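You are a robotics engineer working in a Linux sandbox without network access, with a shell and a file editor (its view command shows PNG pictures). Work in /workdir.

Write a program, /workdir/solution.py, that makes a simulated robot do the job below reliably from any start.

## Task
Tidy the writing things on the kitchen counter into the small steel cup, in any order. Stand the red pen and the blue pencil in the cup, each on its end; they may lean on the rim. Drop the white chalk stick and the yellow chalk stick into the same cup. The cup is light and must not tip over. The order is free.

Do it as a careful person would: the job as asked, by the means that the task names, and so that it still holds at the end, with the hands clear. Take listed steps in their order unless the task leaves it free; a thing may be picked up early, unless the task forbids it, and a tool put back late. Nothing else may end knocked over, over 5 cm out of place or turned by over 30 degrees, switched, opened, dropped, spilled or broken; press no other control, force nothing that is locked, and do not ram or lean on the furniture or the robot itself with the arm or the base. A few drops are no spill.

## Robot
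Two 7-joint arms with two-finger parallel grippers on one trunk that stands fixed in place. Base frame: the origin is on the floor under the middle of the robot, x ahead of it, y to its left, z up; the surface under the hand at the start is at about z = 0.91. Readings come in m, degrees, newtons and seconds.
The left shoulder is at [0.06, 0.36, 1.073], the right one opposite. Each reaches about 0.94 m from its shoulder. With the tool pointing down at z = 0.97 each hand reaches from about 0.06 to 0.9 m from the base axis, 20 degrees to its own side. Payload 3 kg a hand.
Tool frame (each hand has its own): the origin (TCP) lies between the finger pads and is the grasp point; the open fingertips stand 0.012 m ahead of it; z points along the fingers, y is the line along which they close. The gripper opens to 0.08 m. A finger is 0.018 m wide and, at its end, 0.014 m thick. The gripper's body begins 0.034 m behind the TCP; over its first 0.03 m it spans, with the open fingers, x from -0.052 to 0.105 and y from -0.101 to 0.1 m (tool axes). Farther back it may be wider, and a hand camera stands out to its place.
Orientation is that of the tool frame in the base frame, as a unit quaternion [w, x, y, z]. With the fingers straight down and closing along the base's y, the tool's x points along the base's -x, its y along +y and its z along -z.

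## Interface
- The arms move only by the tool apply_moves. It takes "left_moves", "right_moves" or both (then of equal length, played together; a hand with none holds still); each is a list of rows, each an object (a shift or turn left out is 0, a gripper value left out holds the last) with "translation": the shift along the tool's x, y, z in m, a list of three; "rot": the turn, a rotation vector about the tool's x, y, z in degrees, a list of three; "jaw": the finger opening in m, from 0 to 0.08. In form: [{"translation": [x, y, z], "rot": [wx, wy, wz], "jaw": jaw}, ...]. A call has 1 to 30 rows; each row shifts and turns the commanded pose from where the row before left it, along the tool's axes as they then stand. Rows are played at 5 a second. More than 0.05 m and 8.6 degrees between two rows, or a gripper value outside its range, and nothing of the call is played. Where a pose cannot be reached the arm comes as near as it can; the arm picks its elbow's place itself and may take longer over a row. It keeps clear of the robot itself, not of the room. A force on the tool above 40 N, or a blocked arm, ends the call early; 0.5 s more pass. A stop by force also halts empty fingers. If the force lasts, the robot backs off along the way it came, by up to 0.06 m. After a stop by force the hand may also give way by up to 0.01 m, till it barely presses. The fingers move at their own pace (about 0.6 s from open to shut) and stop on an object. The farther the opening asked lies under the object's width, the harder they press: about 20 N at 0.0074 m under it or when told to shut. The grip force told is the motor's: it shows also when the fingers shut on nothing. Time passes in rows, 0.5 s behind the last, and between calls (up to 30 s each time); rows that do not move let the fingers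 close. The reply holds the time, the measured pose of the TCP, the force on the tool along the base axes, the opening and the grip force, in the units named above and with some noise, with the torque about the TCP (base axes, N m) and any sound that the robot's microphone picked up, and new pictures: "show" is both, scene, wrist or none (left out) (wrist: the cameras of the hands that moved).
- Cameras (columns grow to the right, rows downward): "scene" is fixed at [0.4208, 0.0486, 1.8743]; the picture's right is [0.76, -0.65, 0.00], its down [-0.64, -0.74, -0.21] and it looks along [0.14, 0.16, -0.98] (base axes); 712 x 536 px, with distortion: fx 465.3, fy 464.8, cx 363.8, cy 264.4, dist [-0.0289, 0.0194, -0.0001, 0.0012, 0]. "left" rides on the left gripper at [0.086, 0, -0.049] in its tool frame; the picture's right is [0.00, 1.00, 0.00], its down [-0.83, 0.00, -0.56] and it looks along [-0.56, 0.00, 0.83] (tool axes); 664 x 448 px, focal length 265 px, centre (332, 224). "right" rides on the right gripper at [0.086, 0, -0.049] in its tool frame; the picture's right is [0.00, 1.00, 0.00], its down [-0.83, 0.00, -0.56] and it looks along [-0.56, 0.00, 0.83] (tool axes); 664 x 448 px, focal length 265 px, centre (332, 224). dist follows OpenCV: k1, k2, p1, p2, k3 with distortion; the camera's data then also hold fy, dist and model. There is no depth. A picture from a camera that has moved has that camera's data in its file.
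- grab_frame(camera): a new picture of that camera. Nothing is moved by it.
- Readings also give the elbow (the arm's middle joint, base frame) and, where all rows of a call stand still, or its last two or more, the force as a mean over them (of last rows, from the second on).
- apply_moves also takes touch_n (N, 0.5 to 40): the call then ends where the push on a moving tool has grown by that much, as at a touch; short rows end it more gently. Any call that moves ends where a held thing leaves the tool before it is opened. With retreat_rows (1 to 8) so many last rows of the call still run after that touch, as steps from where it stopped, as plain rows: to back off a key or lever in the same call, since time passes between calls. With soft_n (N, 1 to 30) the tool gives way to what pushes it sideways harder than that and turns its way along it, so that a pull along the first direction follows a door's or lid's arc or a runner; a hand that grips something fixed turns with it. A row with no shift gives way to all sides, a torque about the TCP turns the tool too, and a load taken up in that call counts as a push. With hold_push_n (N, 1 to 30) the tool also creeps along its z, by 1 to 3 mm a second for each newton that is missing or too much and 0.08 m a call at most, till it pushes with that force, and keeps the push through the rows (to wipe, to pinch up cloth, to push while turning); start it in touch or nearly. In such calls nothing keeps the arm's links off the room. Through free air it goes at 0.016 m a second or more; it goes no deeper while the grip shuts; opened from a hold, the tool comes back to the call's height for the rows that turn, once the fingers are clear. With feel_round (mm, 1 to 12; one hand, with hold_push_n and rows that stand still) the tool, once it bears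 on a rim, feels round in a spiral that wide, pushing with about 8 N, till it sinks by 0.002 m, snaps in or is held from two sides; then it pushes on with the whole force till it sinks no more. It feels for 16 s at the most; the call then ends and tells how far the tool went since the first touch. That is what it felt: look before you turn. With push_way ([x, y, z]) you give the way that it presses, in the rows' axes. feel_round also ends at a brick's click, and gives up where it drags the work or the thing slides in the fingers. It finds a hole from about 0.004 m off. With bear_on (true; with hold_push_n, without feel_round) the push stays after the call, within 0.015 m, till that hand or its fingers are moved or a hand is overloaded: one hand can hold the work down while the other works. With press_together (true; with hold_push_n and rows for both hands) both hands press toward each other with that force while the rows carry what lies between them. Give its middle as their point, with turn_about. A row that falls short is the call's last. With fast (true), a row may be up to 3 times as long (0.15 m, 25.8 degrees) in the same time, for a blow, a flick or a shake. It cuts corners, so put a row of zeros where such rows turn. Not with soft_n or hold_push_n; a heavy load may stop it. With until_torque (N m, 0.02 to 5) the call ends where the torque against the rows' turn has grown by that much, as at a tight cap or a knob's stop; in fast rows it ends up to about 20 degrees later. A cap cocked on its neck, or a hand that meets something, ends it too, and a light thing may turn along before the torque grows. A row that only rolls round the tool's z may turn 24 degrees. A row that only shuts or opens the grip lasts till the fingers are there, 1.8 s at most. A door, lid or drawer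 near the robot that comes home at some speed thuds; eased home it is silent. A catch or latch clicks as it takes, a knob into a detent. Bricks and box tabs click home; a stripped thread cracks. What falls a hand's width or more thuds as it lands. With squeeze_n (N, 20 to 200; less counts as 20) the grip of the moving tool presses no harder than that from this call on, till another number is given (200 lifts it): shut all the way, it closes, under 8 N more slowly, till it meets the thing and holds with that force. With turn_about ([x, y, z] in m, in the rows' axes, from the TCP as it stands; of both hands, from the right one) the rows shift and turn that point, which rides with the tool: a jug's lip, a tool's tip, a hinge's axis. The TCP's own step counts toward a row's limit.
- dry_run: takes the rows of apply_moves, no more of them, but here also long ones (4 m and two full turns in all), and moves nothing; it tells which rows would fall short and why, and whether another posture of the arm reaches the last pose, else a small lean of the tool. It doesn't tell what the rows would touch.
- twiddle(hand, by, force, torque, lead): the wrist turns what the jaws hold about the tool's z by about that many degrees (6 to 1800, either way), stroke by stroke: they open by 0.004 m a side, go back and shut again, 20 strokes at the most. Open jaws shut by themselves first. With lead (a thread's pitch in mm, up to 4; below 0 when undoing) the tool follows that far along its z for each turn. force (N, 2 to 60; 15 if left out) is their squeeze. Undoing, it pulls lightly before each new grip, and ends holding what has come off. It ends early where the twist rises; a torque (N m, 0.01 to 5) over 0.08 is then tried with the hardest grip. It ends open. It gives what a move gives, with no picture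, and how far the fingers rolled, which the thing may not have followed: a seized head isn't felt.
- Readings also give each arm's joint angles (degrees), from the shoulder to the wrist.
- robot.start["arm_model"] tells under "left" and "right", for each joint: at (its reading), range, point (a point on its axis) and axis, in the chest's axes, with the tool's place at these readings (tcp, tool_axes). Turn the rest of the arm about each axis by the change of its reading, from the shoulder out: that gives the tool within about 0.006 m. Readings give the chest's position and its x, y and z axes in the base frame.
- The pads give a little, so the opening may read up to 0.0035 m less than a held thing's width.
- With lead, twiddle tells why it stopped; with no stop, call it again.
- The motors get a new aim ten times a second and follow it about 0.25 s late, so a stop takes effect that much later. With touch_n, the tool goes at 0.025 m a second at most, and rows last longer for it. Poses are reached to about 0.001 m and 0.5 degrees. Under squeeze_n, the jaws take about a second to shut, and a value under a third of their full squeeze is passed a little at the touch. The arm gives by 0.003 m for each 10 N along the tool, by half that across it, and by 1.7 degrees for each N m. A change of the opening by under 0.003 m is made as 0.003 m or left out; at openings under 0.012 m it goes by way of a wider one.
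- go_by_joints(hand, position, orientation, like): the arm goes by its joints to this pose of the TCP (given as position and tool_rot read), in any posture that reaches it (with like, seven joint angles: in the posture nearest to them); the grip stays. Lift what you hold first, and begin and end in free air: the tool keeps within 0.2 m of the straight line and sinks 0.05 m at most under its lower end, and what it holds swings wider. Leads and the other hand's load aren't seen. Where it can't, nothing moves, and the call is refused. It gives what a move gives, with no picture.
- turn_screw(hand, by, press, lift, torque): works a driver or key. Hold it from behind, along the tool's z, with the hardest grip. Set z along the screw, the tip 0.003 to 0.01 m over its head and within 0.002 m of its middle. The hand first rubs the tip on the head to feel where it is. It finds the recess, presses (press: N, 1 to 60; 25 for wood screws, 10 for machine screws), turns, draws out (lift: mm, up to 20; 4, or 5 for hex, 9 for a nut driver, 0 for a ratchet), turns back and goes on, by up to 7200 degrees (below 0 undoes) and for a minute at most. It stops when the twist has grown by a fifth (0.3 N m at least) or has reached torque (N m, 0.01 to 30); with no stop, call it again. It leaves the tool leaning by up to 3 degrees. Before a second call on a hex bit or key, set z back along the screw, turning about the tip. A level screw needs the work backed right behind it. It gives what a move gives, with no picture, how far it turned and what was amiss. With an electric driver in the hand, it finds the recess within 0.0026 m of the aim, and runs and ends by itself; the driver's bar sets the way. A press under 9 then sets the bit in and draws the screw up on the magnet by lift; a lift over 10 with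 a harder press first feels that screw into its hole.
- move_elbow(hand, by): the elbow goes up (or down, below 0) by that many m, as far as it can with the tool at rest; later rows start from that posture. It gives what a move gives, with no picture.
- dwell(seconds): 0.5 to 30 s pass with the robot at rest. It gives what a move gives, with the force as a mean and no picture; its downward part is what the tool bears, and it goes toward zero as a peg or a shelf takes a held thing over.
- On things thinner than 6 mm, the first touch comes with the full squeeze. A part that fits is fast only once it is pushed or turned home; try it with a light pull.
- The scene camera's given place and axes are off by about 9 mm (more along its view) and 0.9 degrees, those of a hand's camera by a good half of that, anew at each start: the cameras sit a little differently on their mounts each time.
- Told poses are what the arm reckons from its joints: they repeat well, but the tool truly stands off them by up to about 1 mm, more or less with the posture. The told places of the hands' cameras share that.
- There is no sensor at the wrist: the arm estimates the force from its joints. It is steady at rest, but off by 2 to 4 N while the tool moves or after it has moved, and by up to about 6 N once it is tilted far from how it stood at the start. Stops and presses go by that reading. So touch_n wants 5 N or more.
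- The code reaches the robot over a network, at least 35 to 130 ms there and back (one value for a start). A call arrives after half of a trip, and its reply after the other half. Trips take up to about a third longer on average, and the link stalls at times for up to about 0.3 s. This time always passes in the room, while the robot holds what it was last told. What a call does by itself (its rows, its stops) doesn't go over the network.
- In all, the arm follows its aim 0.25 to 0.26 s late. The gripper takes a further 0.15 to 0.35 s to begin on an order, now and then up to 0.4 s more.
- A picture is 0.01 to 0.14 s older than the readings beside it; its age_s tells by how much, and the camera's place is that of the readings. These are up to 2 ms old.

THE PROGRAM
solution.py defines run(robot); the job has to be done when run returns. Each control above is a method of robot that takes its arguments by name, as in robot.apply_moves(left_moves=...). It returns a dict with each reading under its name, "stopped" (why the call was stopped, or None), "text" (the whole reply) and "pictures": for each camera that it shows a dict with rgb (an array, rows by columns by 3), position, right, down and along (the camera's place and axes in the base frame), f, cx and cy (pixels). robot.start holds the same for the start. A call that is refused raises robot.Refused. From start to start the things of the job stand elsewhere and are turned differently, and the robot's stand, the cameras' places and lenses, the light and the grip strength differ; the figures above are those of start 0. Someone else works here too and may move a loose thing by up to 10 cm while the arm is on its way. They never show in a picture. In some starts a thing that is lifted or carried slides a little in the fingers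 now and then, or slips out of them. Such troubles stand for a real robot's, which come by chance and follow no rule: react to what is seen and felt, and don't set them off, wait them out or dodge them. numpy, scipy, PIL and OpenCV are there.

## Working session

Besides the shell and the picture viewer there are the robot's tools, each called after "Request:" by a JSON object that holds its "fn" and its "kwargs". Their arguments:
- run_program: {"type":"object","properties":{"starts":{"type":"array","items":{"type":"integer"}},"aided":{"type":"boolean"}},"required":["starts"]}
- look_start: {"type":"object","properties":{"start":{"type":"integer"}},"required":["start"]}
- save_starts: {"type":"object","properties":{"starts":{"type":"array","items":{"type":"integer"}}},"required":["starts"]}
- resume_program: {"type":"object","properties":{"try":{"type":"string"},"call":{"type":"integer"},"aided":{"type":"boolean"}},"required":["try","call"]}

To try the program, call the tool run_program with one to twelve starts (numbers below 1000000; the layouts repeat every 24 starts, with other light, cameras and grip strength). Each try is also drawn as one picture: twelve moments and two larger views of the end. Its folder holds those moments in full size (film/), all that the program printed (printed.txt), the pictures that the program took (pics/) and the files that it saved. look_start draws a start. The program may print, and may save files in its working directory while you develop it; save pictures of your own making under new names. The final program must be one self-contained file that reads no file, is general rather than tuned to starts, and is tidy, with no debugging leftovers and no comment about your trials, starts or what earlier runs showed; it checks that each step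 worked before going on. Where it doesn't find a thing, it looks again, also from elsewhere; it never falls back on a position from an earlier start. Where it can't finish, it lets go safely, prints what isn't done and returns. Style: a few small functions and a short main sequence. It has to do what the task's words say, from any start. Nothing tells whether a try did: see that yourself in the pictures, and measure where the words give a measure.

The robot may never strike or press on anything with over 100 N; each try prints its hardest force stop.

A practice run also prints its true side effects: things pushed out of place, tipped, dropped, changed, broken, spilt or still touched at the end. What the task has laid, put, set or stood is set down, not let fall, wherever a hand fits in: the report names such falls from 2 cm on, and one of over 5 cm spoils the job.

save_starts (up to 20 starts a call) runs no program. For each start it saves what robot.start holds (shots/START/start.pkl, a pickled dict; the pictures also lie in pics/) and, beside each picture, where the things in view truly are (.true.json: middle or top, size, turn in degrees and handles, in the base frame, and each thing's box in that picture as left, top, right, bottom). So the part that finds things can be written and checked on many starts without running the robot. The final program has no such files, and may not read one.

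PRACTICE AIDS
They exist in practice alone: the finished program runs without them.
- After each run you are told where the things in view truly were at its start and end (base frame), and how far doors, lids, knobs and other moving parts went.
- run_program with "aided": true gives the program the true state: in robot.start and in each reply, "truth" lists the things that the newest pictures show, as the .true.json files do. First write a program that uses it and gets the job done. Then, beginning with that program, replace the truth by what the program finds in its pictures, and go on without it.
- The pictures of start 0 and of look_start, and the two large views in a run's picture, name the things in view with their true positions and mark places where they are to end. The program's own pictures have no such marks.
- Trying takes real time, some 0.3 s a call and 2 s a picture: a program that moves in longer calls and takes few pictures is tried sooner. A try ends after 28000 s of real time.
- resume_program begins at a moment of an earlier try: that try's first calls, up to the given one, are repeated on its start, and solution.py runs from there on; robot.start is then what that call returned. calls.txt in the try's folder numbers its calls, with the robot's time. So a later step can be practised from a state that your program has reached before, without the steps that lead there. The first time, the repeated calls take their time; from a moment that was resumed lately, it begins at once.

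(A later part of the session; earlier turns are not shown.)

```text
    in w 0.0086 22.4 (array([14.,  1., 25.]), [0.764, -0.153, 1.004], -62.0, 77, [0.966, 1.042])
    open w 0.0245 0.0 (array([50., -7., 78.]), [0.769, -0.16, 0.94], -64.0, 68, [0.912, 0.968])
    after w 0.0245 0.0 (array([ 94.,  -2., 200.]), [0.769, -0.16, 0.94], -64.0, 68, [0.912, 0.968])
    planned az -4.0 centre rel (array([ 3.,  3., 26.]), -64.0, 68, [0.912, 0.968])
yellow chalk left (1, 35, 0)
   travel 21 lift 0 spare 0
   t 89.8 planned [-32 -43   0 128   0  95 -32] got [ 28 -57 -30 126 -26 105   2] err [-0.2 -0.6 -0.5]
   travel 22 lift 0 spare 0
   t 94.8 planned [ 7 39  8 69 21 95 48] got [15 39 -4 68 28 97 45] err [ 0.6  1.3 -1.8]
    down err [ 0.  -0.1 -0.1] [-1.7, 0.0, 1.0]
    down w 0.0243 0.2 (array([15., -0., 24.]), [0.668, 0.108, 0.915], -54.0, 0, [0.91, 0.92])
    shut w 0.0097 22.5 (array([15.,  0., 24.]), [0.668, 0.108, 0.915], -55.0, 0, [0.91, 0.92])
    expected centre [15. -0. 24.]
    lifted w 0.0091 21.5 (array([15., -0., 25.]), [0.667, 0.108, 0.954], -55.0, 18, [0.947, 0.962])
   travel 13 lift 0.12 spare 0
   t 107.0 planned [36 47  0 64  0 29  0] got [35 46  2 64 -2 29  1] err [-1.1  0.2  1.2]
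    entry w 0.0084 21.8 (array([ 81.,   3., 102.]), [0.769, -0.16, 0.94], -64.0, 68, [0.912, 0.968])
    in w 0.0084 21.2 (array([15., -1., 25.]), [0.762, -0.157, 1.004], -96.0, 75, [0.966, 1.042])
    open w 0.0243 0.0 (array([43.,  2., 70.]), [0.769, -0.159, 0.952], -113.0, 36, [0.926, 0.978])
    after w 0.0243 0.1 (array([ 83.,   4., 192.]), [0.769, -0.159, 0.952], -113.0, 36, [0.926, 0.978])
    planned az -37.0 centre rel (array([ 3.,  3., 26.]), -67.0, 66, [0.912, 0.968])
   travel 29 lift 0 spare 0
   t 119.2 planned [-32 -43   0 128   0  95 -32] got [ 15 -52 -26 128 -20 101  -5] err [-2.8 -2.1 -1.6]

start 12: the program ran to its end; ended at 110 s after 79 calls; force stops 0; side effects: none; picture: runs/005_start12/film.png
truly, at the start (base frame, m): pen middle [0.615, 0.051, 0.915], turned -125.0 degrees; grinder cup top [0.782, -0.07, 0.914], turned 134.0 degrees; pencil middle [0.58, -0.203, 0.914], turned -131.0 degrees; chalk stick middle [0.75, -0.18, 0.915], turned -15.0 degrees; grounds cup middle [0.782, -0.07, 0.948], turned 134.0 degrees; chalk stick middle [0.47, -0.283, 0.915], turned -53.0 degrees
truly, at the end (base frame, m): pen middle [0.799, -0.063, 0.97], turned 171.0 degrees; grinder cup top [0.782, -0.07, 0.914], turned 134.0 degrees; pencil middle [0.809, -0.074, 0.98], turned 175.0 degrees; chalk stick middle [0.775, -0.055, 0.955], turned 34.0 degrees; grounds cup middle [0.782, -0.07, 0.948], turned 134.0 degrees; chalk stick middle [0.784, -0.077, 0.94], turned -129.0 degrees
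truly, parts that move: silverware drawer slides from 0 (shut) to 413 (open) mm: 0 at the start, 0 to 0 on the way, 0 at the end; kitchen towel drawer slides from 0 (shut) to 413 (open) mm: -0 at the start, -0 to -0 on the way, -0 at the end
ite chalk left (1, 35, 0)
   travel 14 lift 0 spare 0
   t 59.6 planned [39 41 13 70 28 75 77] got [43 40  7 70 31 76 76] err [ 0.7 -0.4 -0.6]
    down err [-0.6 -0.3 -0.1] [-0.1, -0.6, 0.7]
    down w 0.027 0.0 (array([15., -0., 23.]), [0.47, -0.283, 0.915], -53.0, 0, [0.91, 0.92])
    shut w 0.0095 31.9 (array([15., -0., 23.]), [0.47, -0.283, 0.915], -53.0, 0, [0.91, 0.92])
    expected centre [15.  0. 24.]
    lifted w 0.0095 31.6 (array([14., -0., 23.]), [0.471, -0.282, 0.955], -53.0, 0, [0.95, 0.96])
   travel 14 lift 0.12 spare 0
   t 70.0 planned [32 40 -1 75 -1 25  2] got [32 40 -1 76  0 24  2] err [-0.9  1.1 -2.1]
    entry w 0.0095 32.1 (array([15.,  0., 24.]), [0.785, -0.089, 1.039], -121.0, 74, [1.002, 1.077])
    in w 0.0095 31.8 (array([15., -0., 24.]), [0.777, -0.085, 1.006], -121.0, 75, [0.969, 1.044])
    open w 0.0235 0.0 (array([56., 10., 76.]), [0.784, -0.077, 0.94], -129.0, 69, [0.912, 0.968])
    after w 0.0235 0.0 (array([ 97.,  10., 197.]), [0.784, -0.077, 0.94], -129.0, 69, [0.912, 0.968])
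    planned az -31.0 centre rel (array([ 2., -7., 26.]), -129.0, 69, [0.912, 0.968])
yellow chalk right (0, 40, 0)
   travel 27 lift 0 spare 0
   t 82.2 planned [-32 -43   0 128   0  95 -32] got [ 14 -51 -25 127 -19 100  -7] err [ 3.3  0.6 -2. ]
   travel 22 lift 0 spare 0
   t 87.1 planned [-11  22  20 103  42  48  85] got [ 19  22 -16 102  55  56  78] err [ 1.4 -2.9 -1. ]
    down err [-0.8  0.7 -0.2] [-0.4, 0.1, -1.3]
    down w 0.027 0.0 (array([13.,  1., 25.]), [0.75, -0.18, 0.915], -15.0, 0, [0.91, 0.92])
    shut w 0.0097 31.7 (array([13.,  1., 25.]), [0.75, -0.18, 0.915], -16.0, 0, [0.91, 0.92])
    expected centre [13.  0. 25.]
    lifted w 0.0097 32.1 (array([13., -0., 26.]), [0.75, -0.18, 0.954], -16.0, 0, [0.95, 0.959])
   travel 12 lift 0.12 spare 0
   t 98.9 planned [23 28 -1 92 -1 25  2] got [29 28 -7 92  5 25 -2] err [0.9 0.3 0. ]
    entry w 0.0097 32.2 (array([14., -0., 25.]), [0.787, -0.052, 1.041], 111.0, 75, [1.004, 1.079])
    in w 0.0097 32.1 (array([13., -0., 25.]), [0.778, -0.056, 1.006], 112.0, 75, [0.968, 1.043])
    open w 0.0235 0.1 (array([44.,  2., 65.]), [0.775, -0.055, 0.955], 34.0, 87, [0.923, 0.987])
    after w 0.0235 0.0 (array([ 77.,   4., 190.]), [0.775, -0.055, 0.955], 34.0, 87, [0.923, 0.987])
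    planned az 22.0 centre rel (array([ 2., -7., 26.]), -129.0, 68, [0.912, 0.968])
   travel 24 lift 0 spare 0
   t 109.5 planned [-32 -43   0 128   0  95 -32] got [ 12 -51 -24 127 -19 100  -8] err [ 0.6 -0.1 -1. ]

start 13: the program ran to its end; ended at 146 s after 108 calls; force stops 0; side effects: none; picture: runs/005_start13/film.png
truly, at the start (base frame, m): pen middle [0.726, 0.07, 0.915], turned 64.0 degrees; grinder cup top [0.764, -0.171, 0.914], turned 103.0 degrees; pencil middle [0.711, -0.561, 0.914], turned 155.0 degrees; chalk stick middle [0.55, 0.115, 0.915], turned 118.0 degrees; grounds cup middle [0.764, -0.171, 0.948], turned 103.0 degrees; chalk stick middle [0.598, -0.072, 0.915], turned -179.0 degrees; teaspoon middle [0.7, -0.45, 0.914], turned -90.0 degrees
truly, at the end (base frame, m): pen middle [0.778, -0.187, 0.972], turned 0.0 degrees; grinder cup top [0.764, -0.171, 0.914], turned 103.0 degrees; pencil middle [0.791, -0.171, 0.98], turned 158.0 degrees; chalk stick middle [0.755, -0.172, 0.948], turned 55.0 degrees; grounds cup middle [0.764, -0.171, 0.948], turned 103.0 degrees; chalk stick middle [0.767, -0.174, 0.942], turned 94.0 degrees
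truly, parts that move: silverware drawer slides from 0 (shut) to 413 (open) mm: 0 at the start, 0 to 0 on the way, 0 at the end
3.0 centre rel (array([ 14., -14.,  57.]), 1.0, 56, [0.911, 1.032])
    standing [[-32.0, -15.0, 3.0], [60.0, -13.0, 111.0]]
white chalk left (0, 40, 0)
   travel 14 lift 0 spare 0
   t 102.4 planned [ 13  16  21 113  47  39  88] got [ 18  16  16 113  50  39  87] err [-0.6 -0.9 -0.8]
    down err [-0.1 -0.3 -0.3] [0.2, 0.6, 2.9]
    down w 0.0244 0.7 (array([13., -0., 25.]), [0.598, -0.072, 0.915], -179.0, 0, [0.91, 0.92])
    shut w 0.0096 21.6 (array([13., -0., 25.]), [0.598, -0.072, 0.915], -179.0, 0, [0.91, 0.92])
    expected centre [13.  0. 25.]
    lifted w 0.0096 21.5 (array([13., -0., 25.]), [0.598, -0.072, 0.955], -179.0, 0, [0.95, 0.96])
   travel 14 lift 0.12 spare 0
   t 115.6 planned [32 47  6 64 11 29 -5] got [26 48 15 64  0 29  0] err [ 0.4 -0.3 -0.5]
    entry w 0.0096 21.8 (array([14.,  0., 26.]), [0.767, -0.167, 1.04], 64.0, 76, [1.002, 1.078])
    in w 0.0085 22.0 (array([12., -1., 27.]), [0.755, -0.171, 0.99], 84.0, 70, [0.953, 1.026])
    open w 0.0244 0.0 (array([31., 12., 62.]), [0.764, -0.172, 0.949], 70.0, 60, [0.914, 0.984])
    after w 0.0244 0.0 (array([ 71.,  29., 183.]), [0.764, -0.172, 0.949], 70.0, 60, [0.914, 0.984])
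    planned az 13.0 centre rel (array([ 0., -1., 35.]), 70.0, 60, [0.914, 0.984])
yellow chalk left (0, 35, 0)
   travel 13 lift 0 spare 0
   t 125.1 planned [ 9 20  8 98 21 88 40] got [ 9 20  8 98 22 88 39] err [-1.1 -1.3 -0.6]
    down err [-0.6 -0.4  0. ] [1.3, -1.1, -0.2]
    down w 0.0244 0.0 (array([14.,  0., 23.]), [0.55, 0.115, 0.915], 118.0, 0, [0.91, 0.92])
    shut w 0.0096 22.6 (array([14.,  0., 24.]), [0.55, 0.115, 0.915], 118.0, 0, [0.91, 0.92])
    expected centre [15. -0. 24.]
    lifted w 0.0096 21.8 (array([14.,  0., 24.]), [0.55, 0.115, 0.954], 118.0, 0, [0.949, 0.959])
   travel 15 lift 0.12 spare 0
   t 134.8 planned [37 48  0 62  0 30  0] got [ 30  48  12  62 -14  30   6] err [-0.8  0.1 -0.7]
    entry w 0.0085 21.6 (array([74., -3., 94.]), [0.764, -0.172, 0.949], 70.0, 60, [0.914, 0.984])
    in w 0.0085 21.2 (array([14., -1., 25.]), [0.76, -0.166, 1.006], 17.0, 76, [0.968, 1.043])
    open w 0.0237 0.1 (array([51., -9., 69.]), [0.755, -0.172, 0.948], 55.0, 57, [0.914, 0.983])
    after w 0.0237 0.0 (array([ 93.,  -9., 190.]), [0.755, -0.172, 0.948], 55.0, 57, [0.914, 0.983])
    planned az -37.0 centre rel (array([ 3., -3., 28.]), 94.0, 41, [0.914, 0.971])
   travel 29 lift 0 spare 0
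   t 145.9 planned [-32 -43   0 128   0  95 -32] got [  6 -49 -22 128 -16  99 -11] err [-0.6 -0.3 -0.2]
```

```bash
cd /workdir; python3 - <<'E'
import re,glob,numpy as np
for s in range(2,14):
    exp=None; name=''
    for l in open(f'runs/005_start{s}/printed.txt'):
        if not l.startswith(' '): name=l.strip()
        m=re.match(r'\s+(down|shut|lifted|entry|in|setback) w (\S+) (\S+) (\(array\(\[([^\]]*)\]\)(.*)|None)',l)
        if m:
            c=None if m[5] is None else np.array([float(v) for v in m[5].split(',')])
            if m[1]=='down': exp=c; bad=c is None or abs(c[1])>3 or np.linalg.norm(c)>42
            else: bad=c is None or exp is None or np.linalg.norm(c-exp)>3.5
            if bad and not (c is not None and 'chalk' in name and np.linalg.norm(c)>80 and m[1] in('entry','in')): print(s,name[:14],m[1],m[2],m[3],'was',exp,'now',c,m[6])
            exp=c if c is not None and np.linalg.norm(c)<70 else exp
        if 'SETBACK' in l or 'MOVED' in l or 'NO PLAN' in l: print(s,name[:14],l.strip()[:150].replace('the commanded pose is now the measured one',''))
E
grep -n -B3 -A3 "shut w 0.0 " runs/005_start*/printed.txt | cut -c1-170 | head -30; ls runs/005_start7/film
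```

```text
2 white chalk le down 0.044 0.0 was [ 11. -15.  21.] now [ 11. -15.  21.] , [0.803, 0.13, 0.915], -167.0, 0, [0.91, 0.92])
2 white chalk le shut 0.0083 28.3 was [ 11. -15.  21.] now [14.  1. 28.] , [0.821, 0.128, 0.915], 150.0, 32, [0.909, 0.922])
2 yellow chalk l SETBACK the left arm stopped: stopped in row 2 (left hand): the held thing left the tool;  [0.639 0.49  0.96
2 yellow chalk l setback 0.0 21.4 was [15. -0. 24.] now [-23.   0.  47.] , [0.631, 0.493, 0.915], -108.0, 0, [0.91, 0.92])
2 yellow chalk l lifted 0.0094 28.8 was [15.  0. 23.] now [12.  1. 30.] , [0.631, 0.494, 0.948], -109.0, 13, [0.935, 0.96])
4 red pen left ( SETBACK the left arm stopped: stopped in row 4 (left hand): the held thing left the tool;  [0.672 0.235 1.07
4 red pen left ( setback 0.0 18.6 was [25. -1. 31.] now [-77.  -7. 136.] , [0.673, 0.218, 0.915], 64.0, 18, [0.908, 0.921])
4 white chalk ri down 0.033 0.0 was [13.  7. 24.] now [13.  7. 24.] , [0.79, -0.194, 0.915], -45.0, 0, [0.91, 0.92])
4 white chalk ri shut 0.0098 22.7 was [13.  7. 24.] now [16. -1. 27.] , [0.784, -0.187, 0.915], -24.0, 1, [0.91, 0.92])
5 white chalk le down 0.026 0.0 was [-54.  -7. -23.] now [-54.  -7. -23.] , [0.538, -0.079, 0.915], 106.0, 0, [0.91, 0.92])
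5 white chalk le lifted 0.0 33.3 was [-54.  -8. -23.] now [-75.  -7.   9.] , [0.538, -0.079, 0.915], 106.0, 0, [0.91, 0.92])
5 yellow chalk r SETBACK the right arm stopped: stopped in row 1 (right hand): the held thing left the tool;  [ 0.52  -0.171 
5 yellow chalk r setback 0.0 33.7 was [15. -0. 24.] now [-39.  84. -14.] , [0.538, -0.079, 0.915], 106.0, 0, [0.91, 0.92])
6 red pen left ( SETBACK the left arm stopped: stopped in row 5 (left hand): the held thing left the tool;  [0.641 0.346 1.08
6 red pen left ( setback 0.0 24.1 was [25. -0. 30.] now [-98.  -2. 137.] , [0.639, 0.344, 0.914], -63.0, 36, [0.907, 0.922])
6 red pen left ( SETBACK the left arm stopped: stopped in row 5 (left hand): the held thing left the tool;  [0.656 0.311 1.07
6 red pen left ( setback 0.0 24.6 was [24. -1. 31.] now [-89.  -2. 133.] , [0.653, 0.313, 0.914], -62.0, 54, [0.906, 0.922])
7 white chalk le down 0.0272 0.0 was [83. 29. 71.] now [83. 29. 71.] , [0.664, 0.197, 0.915], 124.0, 0, [0.91, 0.92])
7 white chalk le SETBACK the left arm stopped: stopped in row 1 (left hand): the force on the tool passed its limit at 40 N (the readings are from after the stop); the
7 white chalk NO white chalk NO PLAN
8 blue pencil ri down 0.031 0.0 was [ 9.  7. 23.] now [ 9.  7. 23.] , [0.793, -0.212, 0.914], 42.0, 0, [0.91, 0.918])
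8 blue pencil ri shut 0.0055 24.8 was [ 9.  7. 23.] now [10.  0. 26.] , [0.788, -0.207, 0.914], 63.0, 18, [0.909, 0.919])
9 blue pencil ri down 0.0239 0.1 was [77. -8. 69.] now [77. -8. 69.] , [0.531, -0.104, 0.914], -15.0, 0, [0.91, 0.918])
9 blue pencil ri lifted 0.0 29.8 was [77. -8. 69.] now [ 55.  -6. 101.] , [0.531, -0.104, 0.914], -15.0, 0, [0.91, 0.918])
9 blue pencil ri entry 0.0 28.8 was [77. -8. 69.] now [383. -56. -92.] , [0.531, -0.104, 0.914], -15.0, 0, [0.91, 0.918])
9 blue pencil ri in 0.0 29.2 was [77. -8. 69.] now [ 309.  -57. -145.] , [0.531, -0.104, 0.914], -15.0, 0, [0.91, 0.918])
10 red pen right  down 0.0328 0.1 was [23. 12. 28.] now [23. 12. 28.] , [0.677, 0.179, 0.915], -39.0, 0, [0.91, 0.92])
10 red pen right  shut 0.0112 40.0 was [23. 12. 28.] now [26. -0. 30.] , [0.684, 0.189, 0.915], -18.0, 0, [0.91, 0.92])
13 blue pencil ri SETBACK the right arm stopped: stopped in row 5 (right hand): the held thing left the tool;  [ 0.672 -0.546 
13 blue pencil ri setback 0.0 15.9 was [15. -0. 20.] now [-69.   1. 166.] , [0.679, -0.55, 0.914], 154.0, 18, [0.909, 0.919])
13 blue pencil ri SETBACK the right arm stopped: stopped in row 3 (right hand): the held thing left the tool;  [ 0.685 -0.556 
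13 blue pencil ri setback 0.0 17.2 was [15.  0. 20.] now [-39.   2. 114.] , [0.674, -0.549, 0.914], 154.0, 18, [0.909, 0.919])
runs/005_start5/printed.txt-41-   t 69.5 planned [ 61  19 -19 108 -37  42 -94] got [ 45  18  -1 107 -44  45 -91] err [-1.7 -2.1 -0.2]
runs/005_start5/printed.txt-42-    down err [0.3 1.  0.6] [-0.3, -0.9, 0.8]
runs/005_start5/printed.txt-43-    down w 0.026 0.0 (array([-54.,  -7., -23.]), [0.538, -0.079, 0.915], 106.0, 0, [0.91, 0.92])
runs/005_start5/printed.txt:44:    shut w 0.0 33.5 (array([-54.,  -8., -23.]), [0.538, -0.079, 0.915], 106.0, 0, [0.91, 0.92])
runs/005_start5/printed.txt-45-    expected centre [15. -0. 24.]
runs/005_start5/printed.txt-46-    lifted w 0.0 33.3 (array([-75.,  -7.,   9.]), [0.538, -0.079, 0.915], 106.0, 0, [0.91, 0.92])
runs/005_start5/printed.txt-47-   travel 15 lift 0.12 spare 0
--
runs/005_start9/printed.txt-7-   t 11.7 planned [ 12  35   5  74  15 101  32] got [ 12  35   6  74  15 101  32] err [-0.2  0.1  0.9]
runs/005_start9/printed.txt-8-    down err [0.4 0.1 0. ] [-1.5, -1.5, 2.3]
runs/005_start9/printed.txt-9-    down w 0.0239 0.1 (array([77., -8., 69.]), [0.531, -0.104, 0.914], -15.0, 0, [0.91, 0.918])
runs/005_start9/printed.txt:10:    shut w 0.0 29.9 (array([77., -7., 68.]), [0.531, -0.104, 0.914], -15.0, 0, [0.91, 0.918])
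runs/005_start9/printed.txt-11-    expected centre [12.  0. 23.]
runs/005_start9/printed.txt-12-    lifted w 0.0 29.8 (array([ 55.,  -6., 101.]), [0.531, -0.104, 0.914], -15.0, 0, [0.91, 0.918])
runs/005_start9/printed.txt-13-   travel 13 lift 0.16 spare 0
00_0s.png
01_6s.png
02_18s.png
03_34s.png
04_47s.png
05_59s.png
06_65s.png
07_77s.png
08_83s.png
09_100s.png
10_106s.png
11_109s.png
```

```bash
cd /workdir; ls; ls dev dev/parts runs; cat dev/parts/*.py
```

```text
dev
pics
runs
shots
solution.py
start0
dev:
base.py
cam.py
kin0.py
layouts.pkl
logview.py
mont.py
parts
proto_main.py
sheet.py
t_plan.py
v

dev/parts:
a_head.py
b_geom.py
c_plan.py
d_arm.py

runs:
003_start0
004_start0
004_start1
005_start10
005_start11
005_start12
005_start13
005_start2
005_start3
005_start4
005_start5
005_start6
005_start7
005_start8
005_start9
"""Tidy a pen, a pencil and two chalk sticks into a steel cup.

Each stick is gripped near one end with the hand tilted, swung nearly upright,
lowered into the cup and let go. Lengths are in metres, angles in degrees.
"""
from collections import namedtuple
from itertools import product

import cv2
import numpy as np
from scipy.optimize import least_squares
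from scipy.spatial import cKDTree
from scipy.spatial.transform import Rotation

COUNTER = 0.91
FLOOR_Z, RIM_Z, RIM_RADIUS = COUNTER + 0.004, COUNTER + 0.075, 0.038
UP = np.array([0.0, 0.0, 1.0])

# hold: from the end that goes in first (the foot) to the grip; stands: on the cup's floor
Stick = namedtuple("Stick", "name length radius hold stands")
STICKS = [
    Stick("blue pencil", 0.172, 0.004, 0.105, True),
    Stick("red pen", 0.142, 0.005, 0.105, True),
    Stick("white chalk", 0.075, 0.005, 0.060, False),
    Stick("yellow chalk", 0.075, 0.005, 0.060, False),
]


# ---------------------------------------------------------------- geometry

def turn(axis, angle):
    """Rotation matrices about unit axes."""
    return Rotation.from_rotvec(np.radians(angle)[..., None] * np.asarray(axis)).as_matrix()


def level(heading):
    """Level unit vectors with the given headings."""
    angle = np.radians(heading)
    return np.stack([np.cos(angle), np.sin(angle), 0 * angle], -1)


def heading_of(vector):
    return np.degrees(np.arctan2(vector[..., 1], vector[..., 0]))


def tool_axes(heading, tilt):
    """Tool pointing down, its camera on the heading's side, its fingers tilted that way."""
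    return turn(UP, heading) @ turn([0, -1, 0], tilt) @ np.diag([1.0, -1.0, -1.0])


def angle_between(a, b):
    return np.degrees(Rotation.from_matrix(a @ np.swapaxes(b, -1, -2)).magnitude())


def beads(a, b, radius, count):
    """Spheres (x, y, z, radius) in a row from a to b."""
    return np.c_[np.linspace(a, b, count), np.full(count, radius)]


BODY = np.vstack(
    [beads([0, -0.085, z], [0, 0.085, z], 0.023, 9) for z in (-0.056, -0.09)]
    + [beads([-0.04, -0.008, -0.057], [-0.04, 0.008, -0.057], 0.015, 2),
       beads([0.03, 0, -0.095], [0.07, 0, -0.075], 0.012, 3), [[0.094, 0, -0.06, 0.024]],
       beads([0, 0, -0.13], [0, 0, -0.28], 0.052, 4), beads([0, -0.07, -0.13], [0, 0.07, -0.13], 0.035, 2)])


def fingers(opening):
    """Spheres that fill the two fingers, in the tool frame."""
    return np.array([(x, side * (opening / 2 + y), z, radius) for side in (-1, 1) for x in (-0.003, 0.003)
                     for y, z, radius in ((0.007, 0.006, 0.008), (0.012, -0.008, 0.009), (0.018, -0.024, 0.011))])


def placed(spheres, position, axes):
    """Spheres of the tool frame at each of many poses."""
    centres = position[:, None] + spheres[:, :3] @ np.swapaxes(axes, 1, 2)
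    return np.dstack([centres, np.broadcast_to(spheres[:, 3], centres.shape[:2])])


def over_counter(spheres):
    return (spheres[..., 2] - spheres[..., 3]).min(-1) - COUNTER


class Obstacles:
    """The cup and the sticks (pairs of ends) that have to be kept clear of."""

    def __init__(self, cup, sticks):
        wall = [cup + RIM_RADIUS * level(np.arange(0, 360, 6)) + UP * z for z in np.linspace(COUNTER, RIM_Z, 16)]
        self.wall = cKDTree(np.vstack(wall))
        self.sticks = cKDTree(np.vstack([np.linspace(a, b, 40) for a, b in sticks] + [np.zeros((1, 3))]))

    def gap(self, spheres):
        """Free distance round each set of spheres."""
        wall, sticks = (tree.query(spheres[..., :3], distance_upper_bound=0.12)[0] for tree in (self.wall, self.sticks))
        return np.minimum((np.minimum(wall - 0.001, sticks - 0.005) - spheres[..., 3]).min(-1), 0.04)


class Kinematics:
    """One arm's joints; every method takes many poses at once."""

    def __init__(self, model, chest):
        self.model = {key: np.array(value) for key, value in model.items()}
        self.chest = np.array(chest)
        self.shoulder = self.chest + self.model["point"][1]
        self.low, self.high = self.model["range"].T + [[12], [-12]]
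        self.low[3] = 40  # a straighter elbow can flip over and lock

    def forward(self, joints):
        """Tool positions and axes, and the joints' points and axes."""
        axes, origin, points, hinges = np.eye(3)[None].repeat(len(joints), 0), self.chest, [], []
        for point, hinge, angle in zip(self.model["point"], self.model["axis"], (joints - self.model["at"]).T):
            points.append(origin + axes @ point)
            hinges.append(axes @ hinge)
            axes = axes @ turn(hinge, angle)
            origin = points[-1] - axes @ point
        return origin + axes @ self.model["tcp"], axes @ self.model["tool_axes"].T, np.stack(points, 1), np.stack(hinges, 1)

    def inverse(self, position, axes, joints):
        """Joint angles near the given ones that reach the poses, and whether they do."""
        joints = np.broadcast_to(joints, (len(position), 7))
        for step in range(30):
            at, at_axes, points, hinges = self.forward(joints)
            error = np.hstack([position - at, 0.2 * Rotation.from_matrix(axes @ np.swapaxes(at_axes, 1, 2)).as_rotvec()])
            jacobian = np.dstack([np.cross(hinges, at[:, None] - points), 0.2 * hinges])
            ease = 0.004 * (step < 22) * (np.clip(joints, self.low + 15, self.high - 15) - joints)
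            rest = error - np.einsum("nj,njk->nk", ease, jacobian)
            normal = np.swapaxes(jacobian, 1, 2) @ jacobian + 1e-4 * np.eye(6)
            change = ease + (jacobian @ np.linalg.solve(normal, rest[..., None]))[..., 0]
            change /= np.maximum(1, np.abs(change).max(1, keepdims=True) / 0.4)
            joints = np.clip(joints + np.degrees(change), self.low, self.high)
        return joints, np.linalg.norm(error, axis=1) < 0.001

    def posture(self, position, axes):
        """Elbow-up joint angles that reach the poses, and whether they do."""
        joints = np.tile([0.0, 30, 0, 90, 0, 70, 0], (len(position), 1))
        joints[:, 0] = heading_of(position - 0.2 * axes[..., 2] - self.shoulder) * self.model["axis"][0, 2]
        _, at_axes, _, hinges = self.forward(joints)
        roll = (heading_of(axes[..., 1]) - heading_of(at_axes[..., 1])) * np.sign(hinges[:, 6, 2])
        middle = self.model["range"][6].mean()
        joints[:, 6] = (roll - middle + 180) % 360 - 180 + middle
        return self.inverse(position, axes, joints)

    def links(self, joints):
        """Spheres round the elbow, the forearm and the wrist."""
        _, _, points, hinges = self.forward(joints)
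        elbow, wrist, across = points[:, 3], points[:, 5], 0.06 * hinges[:, 5]
        centres = [elbow + share * (wrist - elbow) for share in (0, 0.25, 0.5, 0.75, 1)] + [wrist + across, wrist - across]
        return np.dstack([np.stack(centres, 1), np.full((len(joints), 7), 0.065)])

    def strain(self, joints):
        """Grows near the joints' limits, with the elbow swung out and with the wrist straight."""
        near = np.maximum(0, 25 - np.minimum(joints - self.low, self.high - joints)) / 25
        return (near ** 2).sum(1) + (joints[:, 2] / 90) ** 2 + np.maximum(0, 1 - joints[:, 5] / 25) ** 2


# ---------------------------------------------------------------- planning

Grip = namedtuple("Grip", "cost position axes hover opening joints held choice")
Placing = namedtuple("Placing", "cost position axes entry joints")
RELEASE = 0.024  # opening that lets a stick go


def held_beads(stick, held):
    foot, along = held
    return beads(foot - along * stick.radius, foot - along * stick.length, stick.radius, 16)


def arm_cost(arm, path, axes, joints, obstacles):
    """Cost for the arm itself of passing the positions in path; infinite where it cannot."""
    cost = 0
    for position in path:
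        joints, reached = arm.posture(position, axes) if joints is None else arm.inverse(position, axes, joints)
        links = arm.links(joints)
        free = np.minimum(obstacles.gap(links), over_counter(links)) > 0.012
        cost = np.maximum(cost, np.where(reached & free, arm.strain(joints), np.inf))
    return cost, joints


def plan_grips(arm, stick, ends, obstacles, choices):
    """The possible grips among choices of (end, tilt, skew), best first."""
    end, tilt, skew = np.array(choices, float).T
    along = level(heading_of(ends[1] - ends[0]) + 180 * end)
    point = ends.mean(0) + along * (stick.length / 2 - stick.hold)
    axes = tool_axes(heading_of(along) + skew, tilt)
    position = point - 0.006 * axes[..., 2]
    position[:, 2] = COUNTER + 0.0008 + 0.012 * np.cos(np.radians(tilt)) + 0.009 * np.abs(np.sin(np.radians(tilt)))
    opening = 0.016 + (2 * stick.radius + 0.018 * np.abs(np.sin(np.radians(skew)))) / np.cos(np.radians(skew))
    along = level(heading_of(along) + skew)  # the closing fingers turn a skew stick into line
    foot, along = (np.einsum("nij,ni->nj", axes, vector) for vector in (point + along * stick.hold - position, along))
    outward = (position - arm.shoulder) * [1, 1, 0]
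    hover = position + 0.1 * UP - outward * np.clip(0.2 * (np.linalg.norm(outward, axis=1, keepdims=True) - 0.6), 0, 0.03)
    cost, joints = arm_cost(arm, [position, hover], axes, None, obstacles)
    grips = []
    for i in np.flatnonzero(np.isfinite(cost)):
        way = np.vstack([position[i], np.linspace(position[i] + 0.02 * UP, hover[i], 6)]), axes[[i] * 7]
        held = foot[i], along[i]
        gap = obstacles.gap(placed(np.vstack([BODY, fingers(opening[i]), held_beads(stick, held)]), *way)).min()
        if gap > 0.002 and over_counter(placed(BODY, *way)).min() > 0.006:
            total = cost[i] + (skew[i] / 25) ** 2 + ((tilt[i] - 35) / 20) ** 2 + 200 * max(0, 0.015 - gap)
            grips.append(Grip(total, position[i], axes[i], hover[i], opening[i], joints[i], held, choices[i]))
    return sorted(grips, key=lambda grip: grip.cost)


def plan_placing(arm, stick, held, cup, obstacles):
    """The best way to lower the held stick into the cup, leaning away from the hand, or None."""
    foot, along = held
    shifts = np.vstack([np.zeros(3), 0.009 * level(np.arange(0, 360, 90)), 0.016 * level(np.arange(45, 360, 45))])
    leans, heights = ((12, 20), (0.005,)) if stick.stands else ((0, 15), (0.025, 0.04, 0.055))
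    swing, side, lean, height, shift = np.array(list(product(
        range(-80, 81, 20), (-50, 0, 50), leans, heights, range(len(shifts))))).T
    facing = heading_of(cup - arm.shoulder) + swing
    upright = tool_axes(facing + 180, np.full(len(facing), -np.degrees(np.arctan2(along[0], along[2]))))
    axes = turn(level(facing + side + 90), lean) @ upright
    rise = -(axes @ along) / np.cos(np.radians(lean))[:, None]
    depth = RIM_Z - FLOOR_Z - height
    middle = cup + shifts[shift.astype(int)] + UP * (RIM_Z - depth / 2)[:, None]
    position = middle - rise * depth[:, None] / 2 - axes @ foot
    entry = position + rise * (depth + 0.02)[:, None]
    way = [position + share * (entry - position) for share in (0, 0.3, 0.6, 1)]
    hand = np.vstack([BODY, fingers(RELEASE)])
    hand_gap = np.min([obstacles.gap(placed(hand, at, axes)) for at in way + [position - 0.03 * axes[..., 2]]], 0)
    stick_gap = np.min([obstacles.gap(placed(held_beads(stick, held), at, axes)) for at in (way[0], way[3])], 0)
    cost = (200 * np.maximum(0, 0.015 - hand_gap) + 200 * np.maximum(0, 0.013 - stick_gap) + 30 * height
            + (swing / 80) ** 2 + 0.2 * (side / 50) ** 2 + stick.stands * (1 - level(facing + side)[:, 0] - lean / 40))
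    free = (hand_gap > 0.003) & (stick_gap > 0.002) & (over_counter(placed(BODY, position, axes)) > 0.015)
    best = np.flatnonzero(free)[np.argsort(cost[free])][:300]
    if not len(best):
        return None
    extra, joints = arm_cost(arm, [position[best], entry[best]], axes[best], None, obstacles)
    total = cost[best] + extra
    i = best[total.argmin()]
    return Placing(total.min(), position[i], axes[i], entry[i], joints[total.argmin()]) if np.isfinite(total.min()) else None


# ---------------------------------------------------------------- motion

class Setback(Exception):
    """A step did not go as planned."""


def subdivided(way, axes, step):
    """The poses of a path with legs split to the size of a row."""
    positions, frames = [way[0]], [axes[0]]
    for a, b, a_axes, b_axes in zip(way, way[1:], axes, axes[1:]):
        twist = Rotation.from_matrix(a_axes.T @ b_axes).as_rotvec()
        count = int(np.ceil(max(np.linalg.norm(b - a) / step, np.degrees(np.linalg.norm(twist)) / 8) - 1e-6))
        for share in np.arange(1, count + 1) / max(count, 1):
            positions.append(a + share * (b - a))
            frames.append(a_axes @ Rotation.from_rotvec(share * twist).as_matrix())
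    return np.array(positions), np.array(frames)


class Arm(Kinematics):
    def __init__(self, robot, side):
        super().__init__(robot.start["arm_model"][side], robot.start["chest position"])
        self.robot, self.side = robot, side
        self.read(robot.start)

    def read(self, reply):
        w, x, y, z = reply[self.side + "_tool_rot"]
        self.axes = Rotation.from_quat([x, y, z, w]).as_matrix()
        self.position = np.array(reply[self.side + "_position"])
        self.joints = np.array(reply[self.side + "_joint angles"])
        self.opening = reply[self.side + "_width"]
        self.reply = reply
        return reply["stopped"]

    def play(self, rows, **options):
        for first in range(0, len(rows), 30):
            stopped = self.read(self.robot.apply_moves(**{self.side + "_moves": rows[first:first + 30]}, **options))
            if stopped:
                raise Setback(f"the {self.side} arm stopped: {stopped}")

    def jaw(self, opening):
        self.play([{"jaw": opening}, {}])

    def follow(self, way, axes=None, step=0.03, jaw=None, **options):
        """Go through the given poses in straight lines."""
        axes = [self.axes] * len(way) if axes is None else axes
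        way, axes = subdivided([self.position, *way], [self.axes, *axes], step)
        rows = [{"translation": (a_axes.T @ (b - a)).tolist(),
                 "rot": Rotation.from_matrix(a_axes.T @ b_axes).as_rotvec(degrees=True).tolist()}
                for a, b, a_axes, b_axes in zip(way, way[1:], axes, axes[1:])]
        if rows and jaw is not None:
            rows[0]["jaw"] = jaw
        self.play(rows, **options)
        if np.linalg.norm(self.position - way[-1]) > 0.006 or angle_between(self.axes, axes[-1]) > 3:
            raise Setback(f"the {self.side} arm fell short")

    def travel(self, position, axes, joints, obstacles, load=(), **options):
        """Go to a pose on the lowest path that keeps the arm and its load clear."""
        count = 2 + int(max(np.abs(joints - self.joints).max() / 7, np.linalg.norm(position - self.position) / 0.028))
        line, seeds = np.linspace(self.position, position, count), np.linspace(self.joints, joints, count)
        frames = [self.axes, self.axes, *self.forward(seeds)[1][1:-1], axes, axes]
        inward = (self.shoulder - line) * [1, 1, 0]
        inward *= np.clip(4 * (np.linalg.norm(inward, axis=1, keepdims=True) - 0.6), 0, 1)
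        spheres = np.vstack([BODY, fingers(self.opening), *load])
        paths = []
        for lift in (0, 0.03, 0.06, 0.09, 0.12, 0.16, 0.2):
            rise = np.maximum(0, line[:, 2].min() + lift - line[:, 2])[:, None]
            way, way_axes = subdivided([self.position, *(line + rise * (UP + inward)), position], frames, 0.03)
            nearest = angle_between(way_axes[:, None].repeat(count, 1).reshape(-1, 3, 3), np.tile(frames[1:-1], (len(way), 1, 1)))
            nearest = nearest.reshape(len(way), count) + 200 * np.linalg.norm(way[:, None, :2] - line[:, :2], axis=2)
            way_joints, reached = self.inverse(way, way_axes, seeds[nearest.argmin(1)])
            everything = np.hstack([placed(spheres, way, way_axes), self.links(way_joints)])
            gap = np.minimum(obstacles.gap(everything), over_counter(everything))
            spare = gap.min() - min(0.022, gap[0] - 0.002, gap[-1] - 0.002) - 0.002 * (~reached).sum()
            paths.append((min(spare, 0), -lift, way, way_axes))
            if spare >= 0:
                break
        spare, lift, way, way_axes = max(paths, key=lambda path: path[:2])
        print("   travel", count, "lift", -lift, "spare", round(spare, 4))
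        self.follow(way[1:], way_axes[1:], **options)
        print("   t", self.reply["t"], "planned", joints.round().astype(int), "got", self.joints.round().astype(int), "err", (1000 * (self.position - position)).round(1))
```

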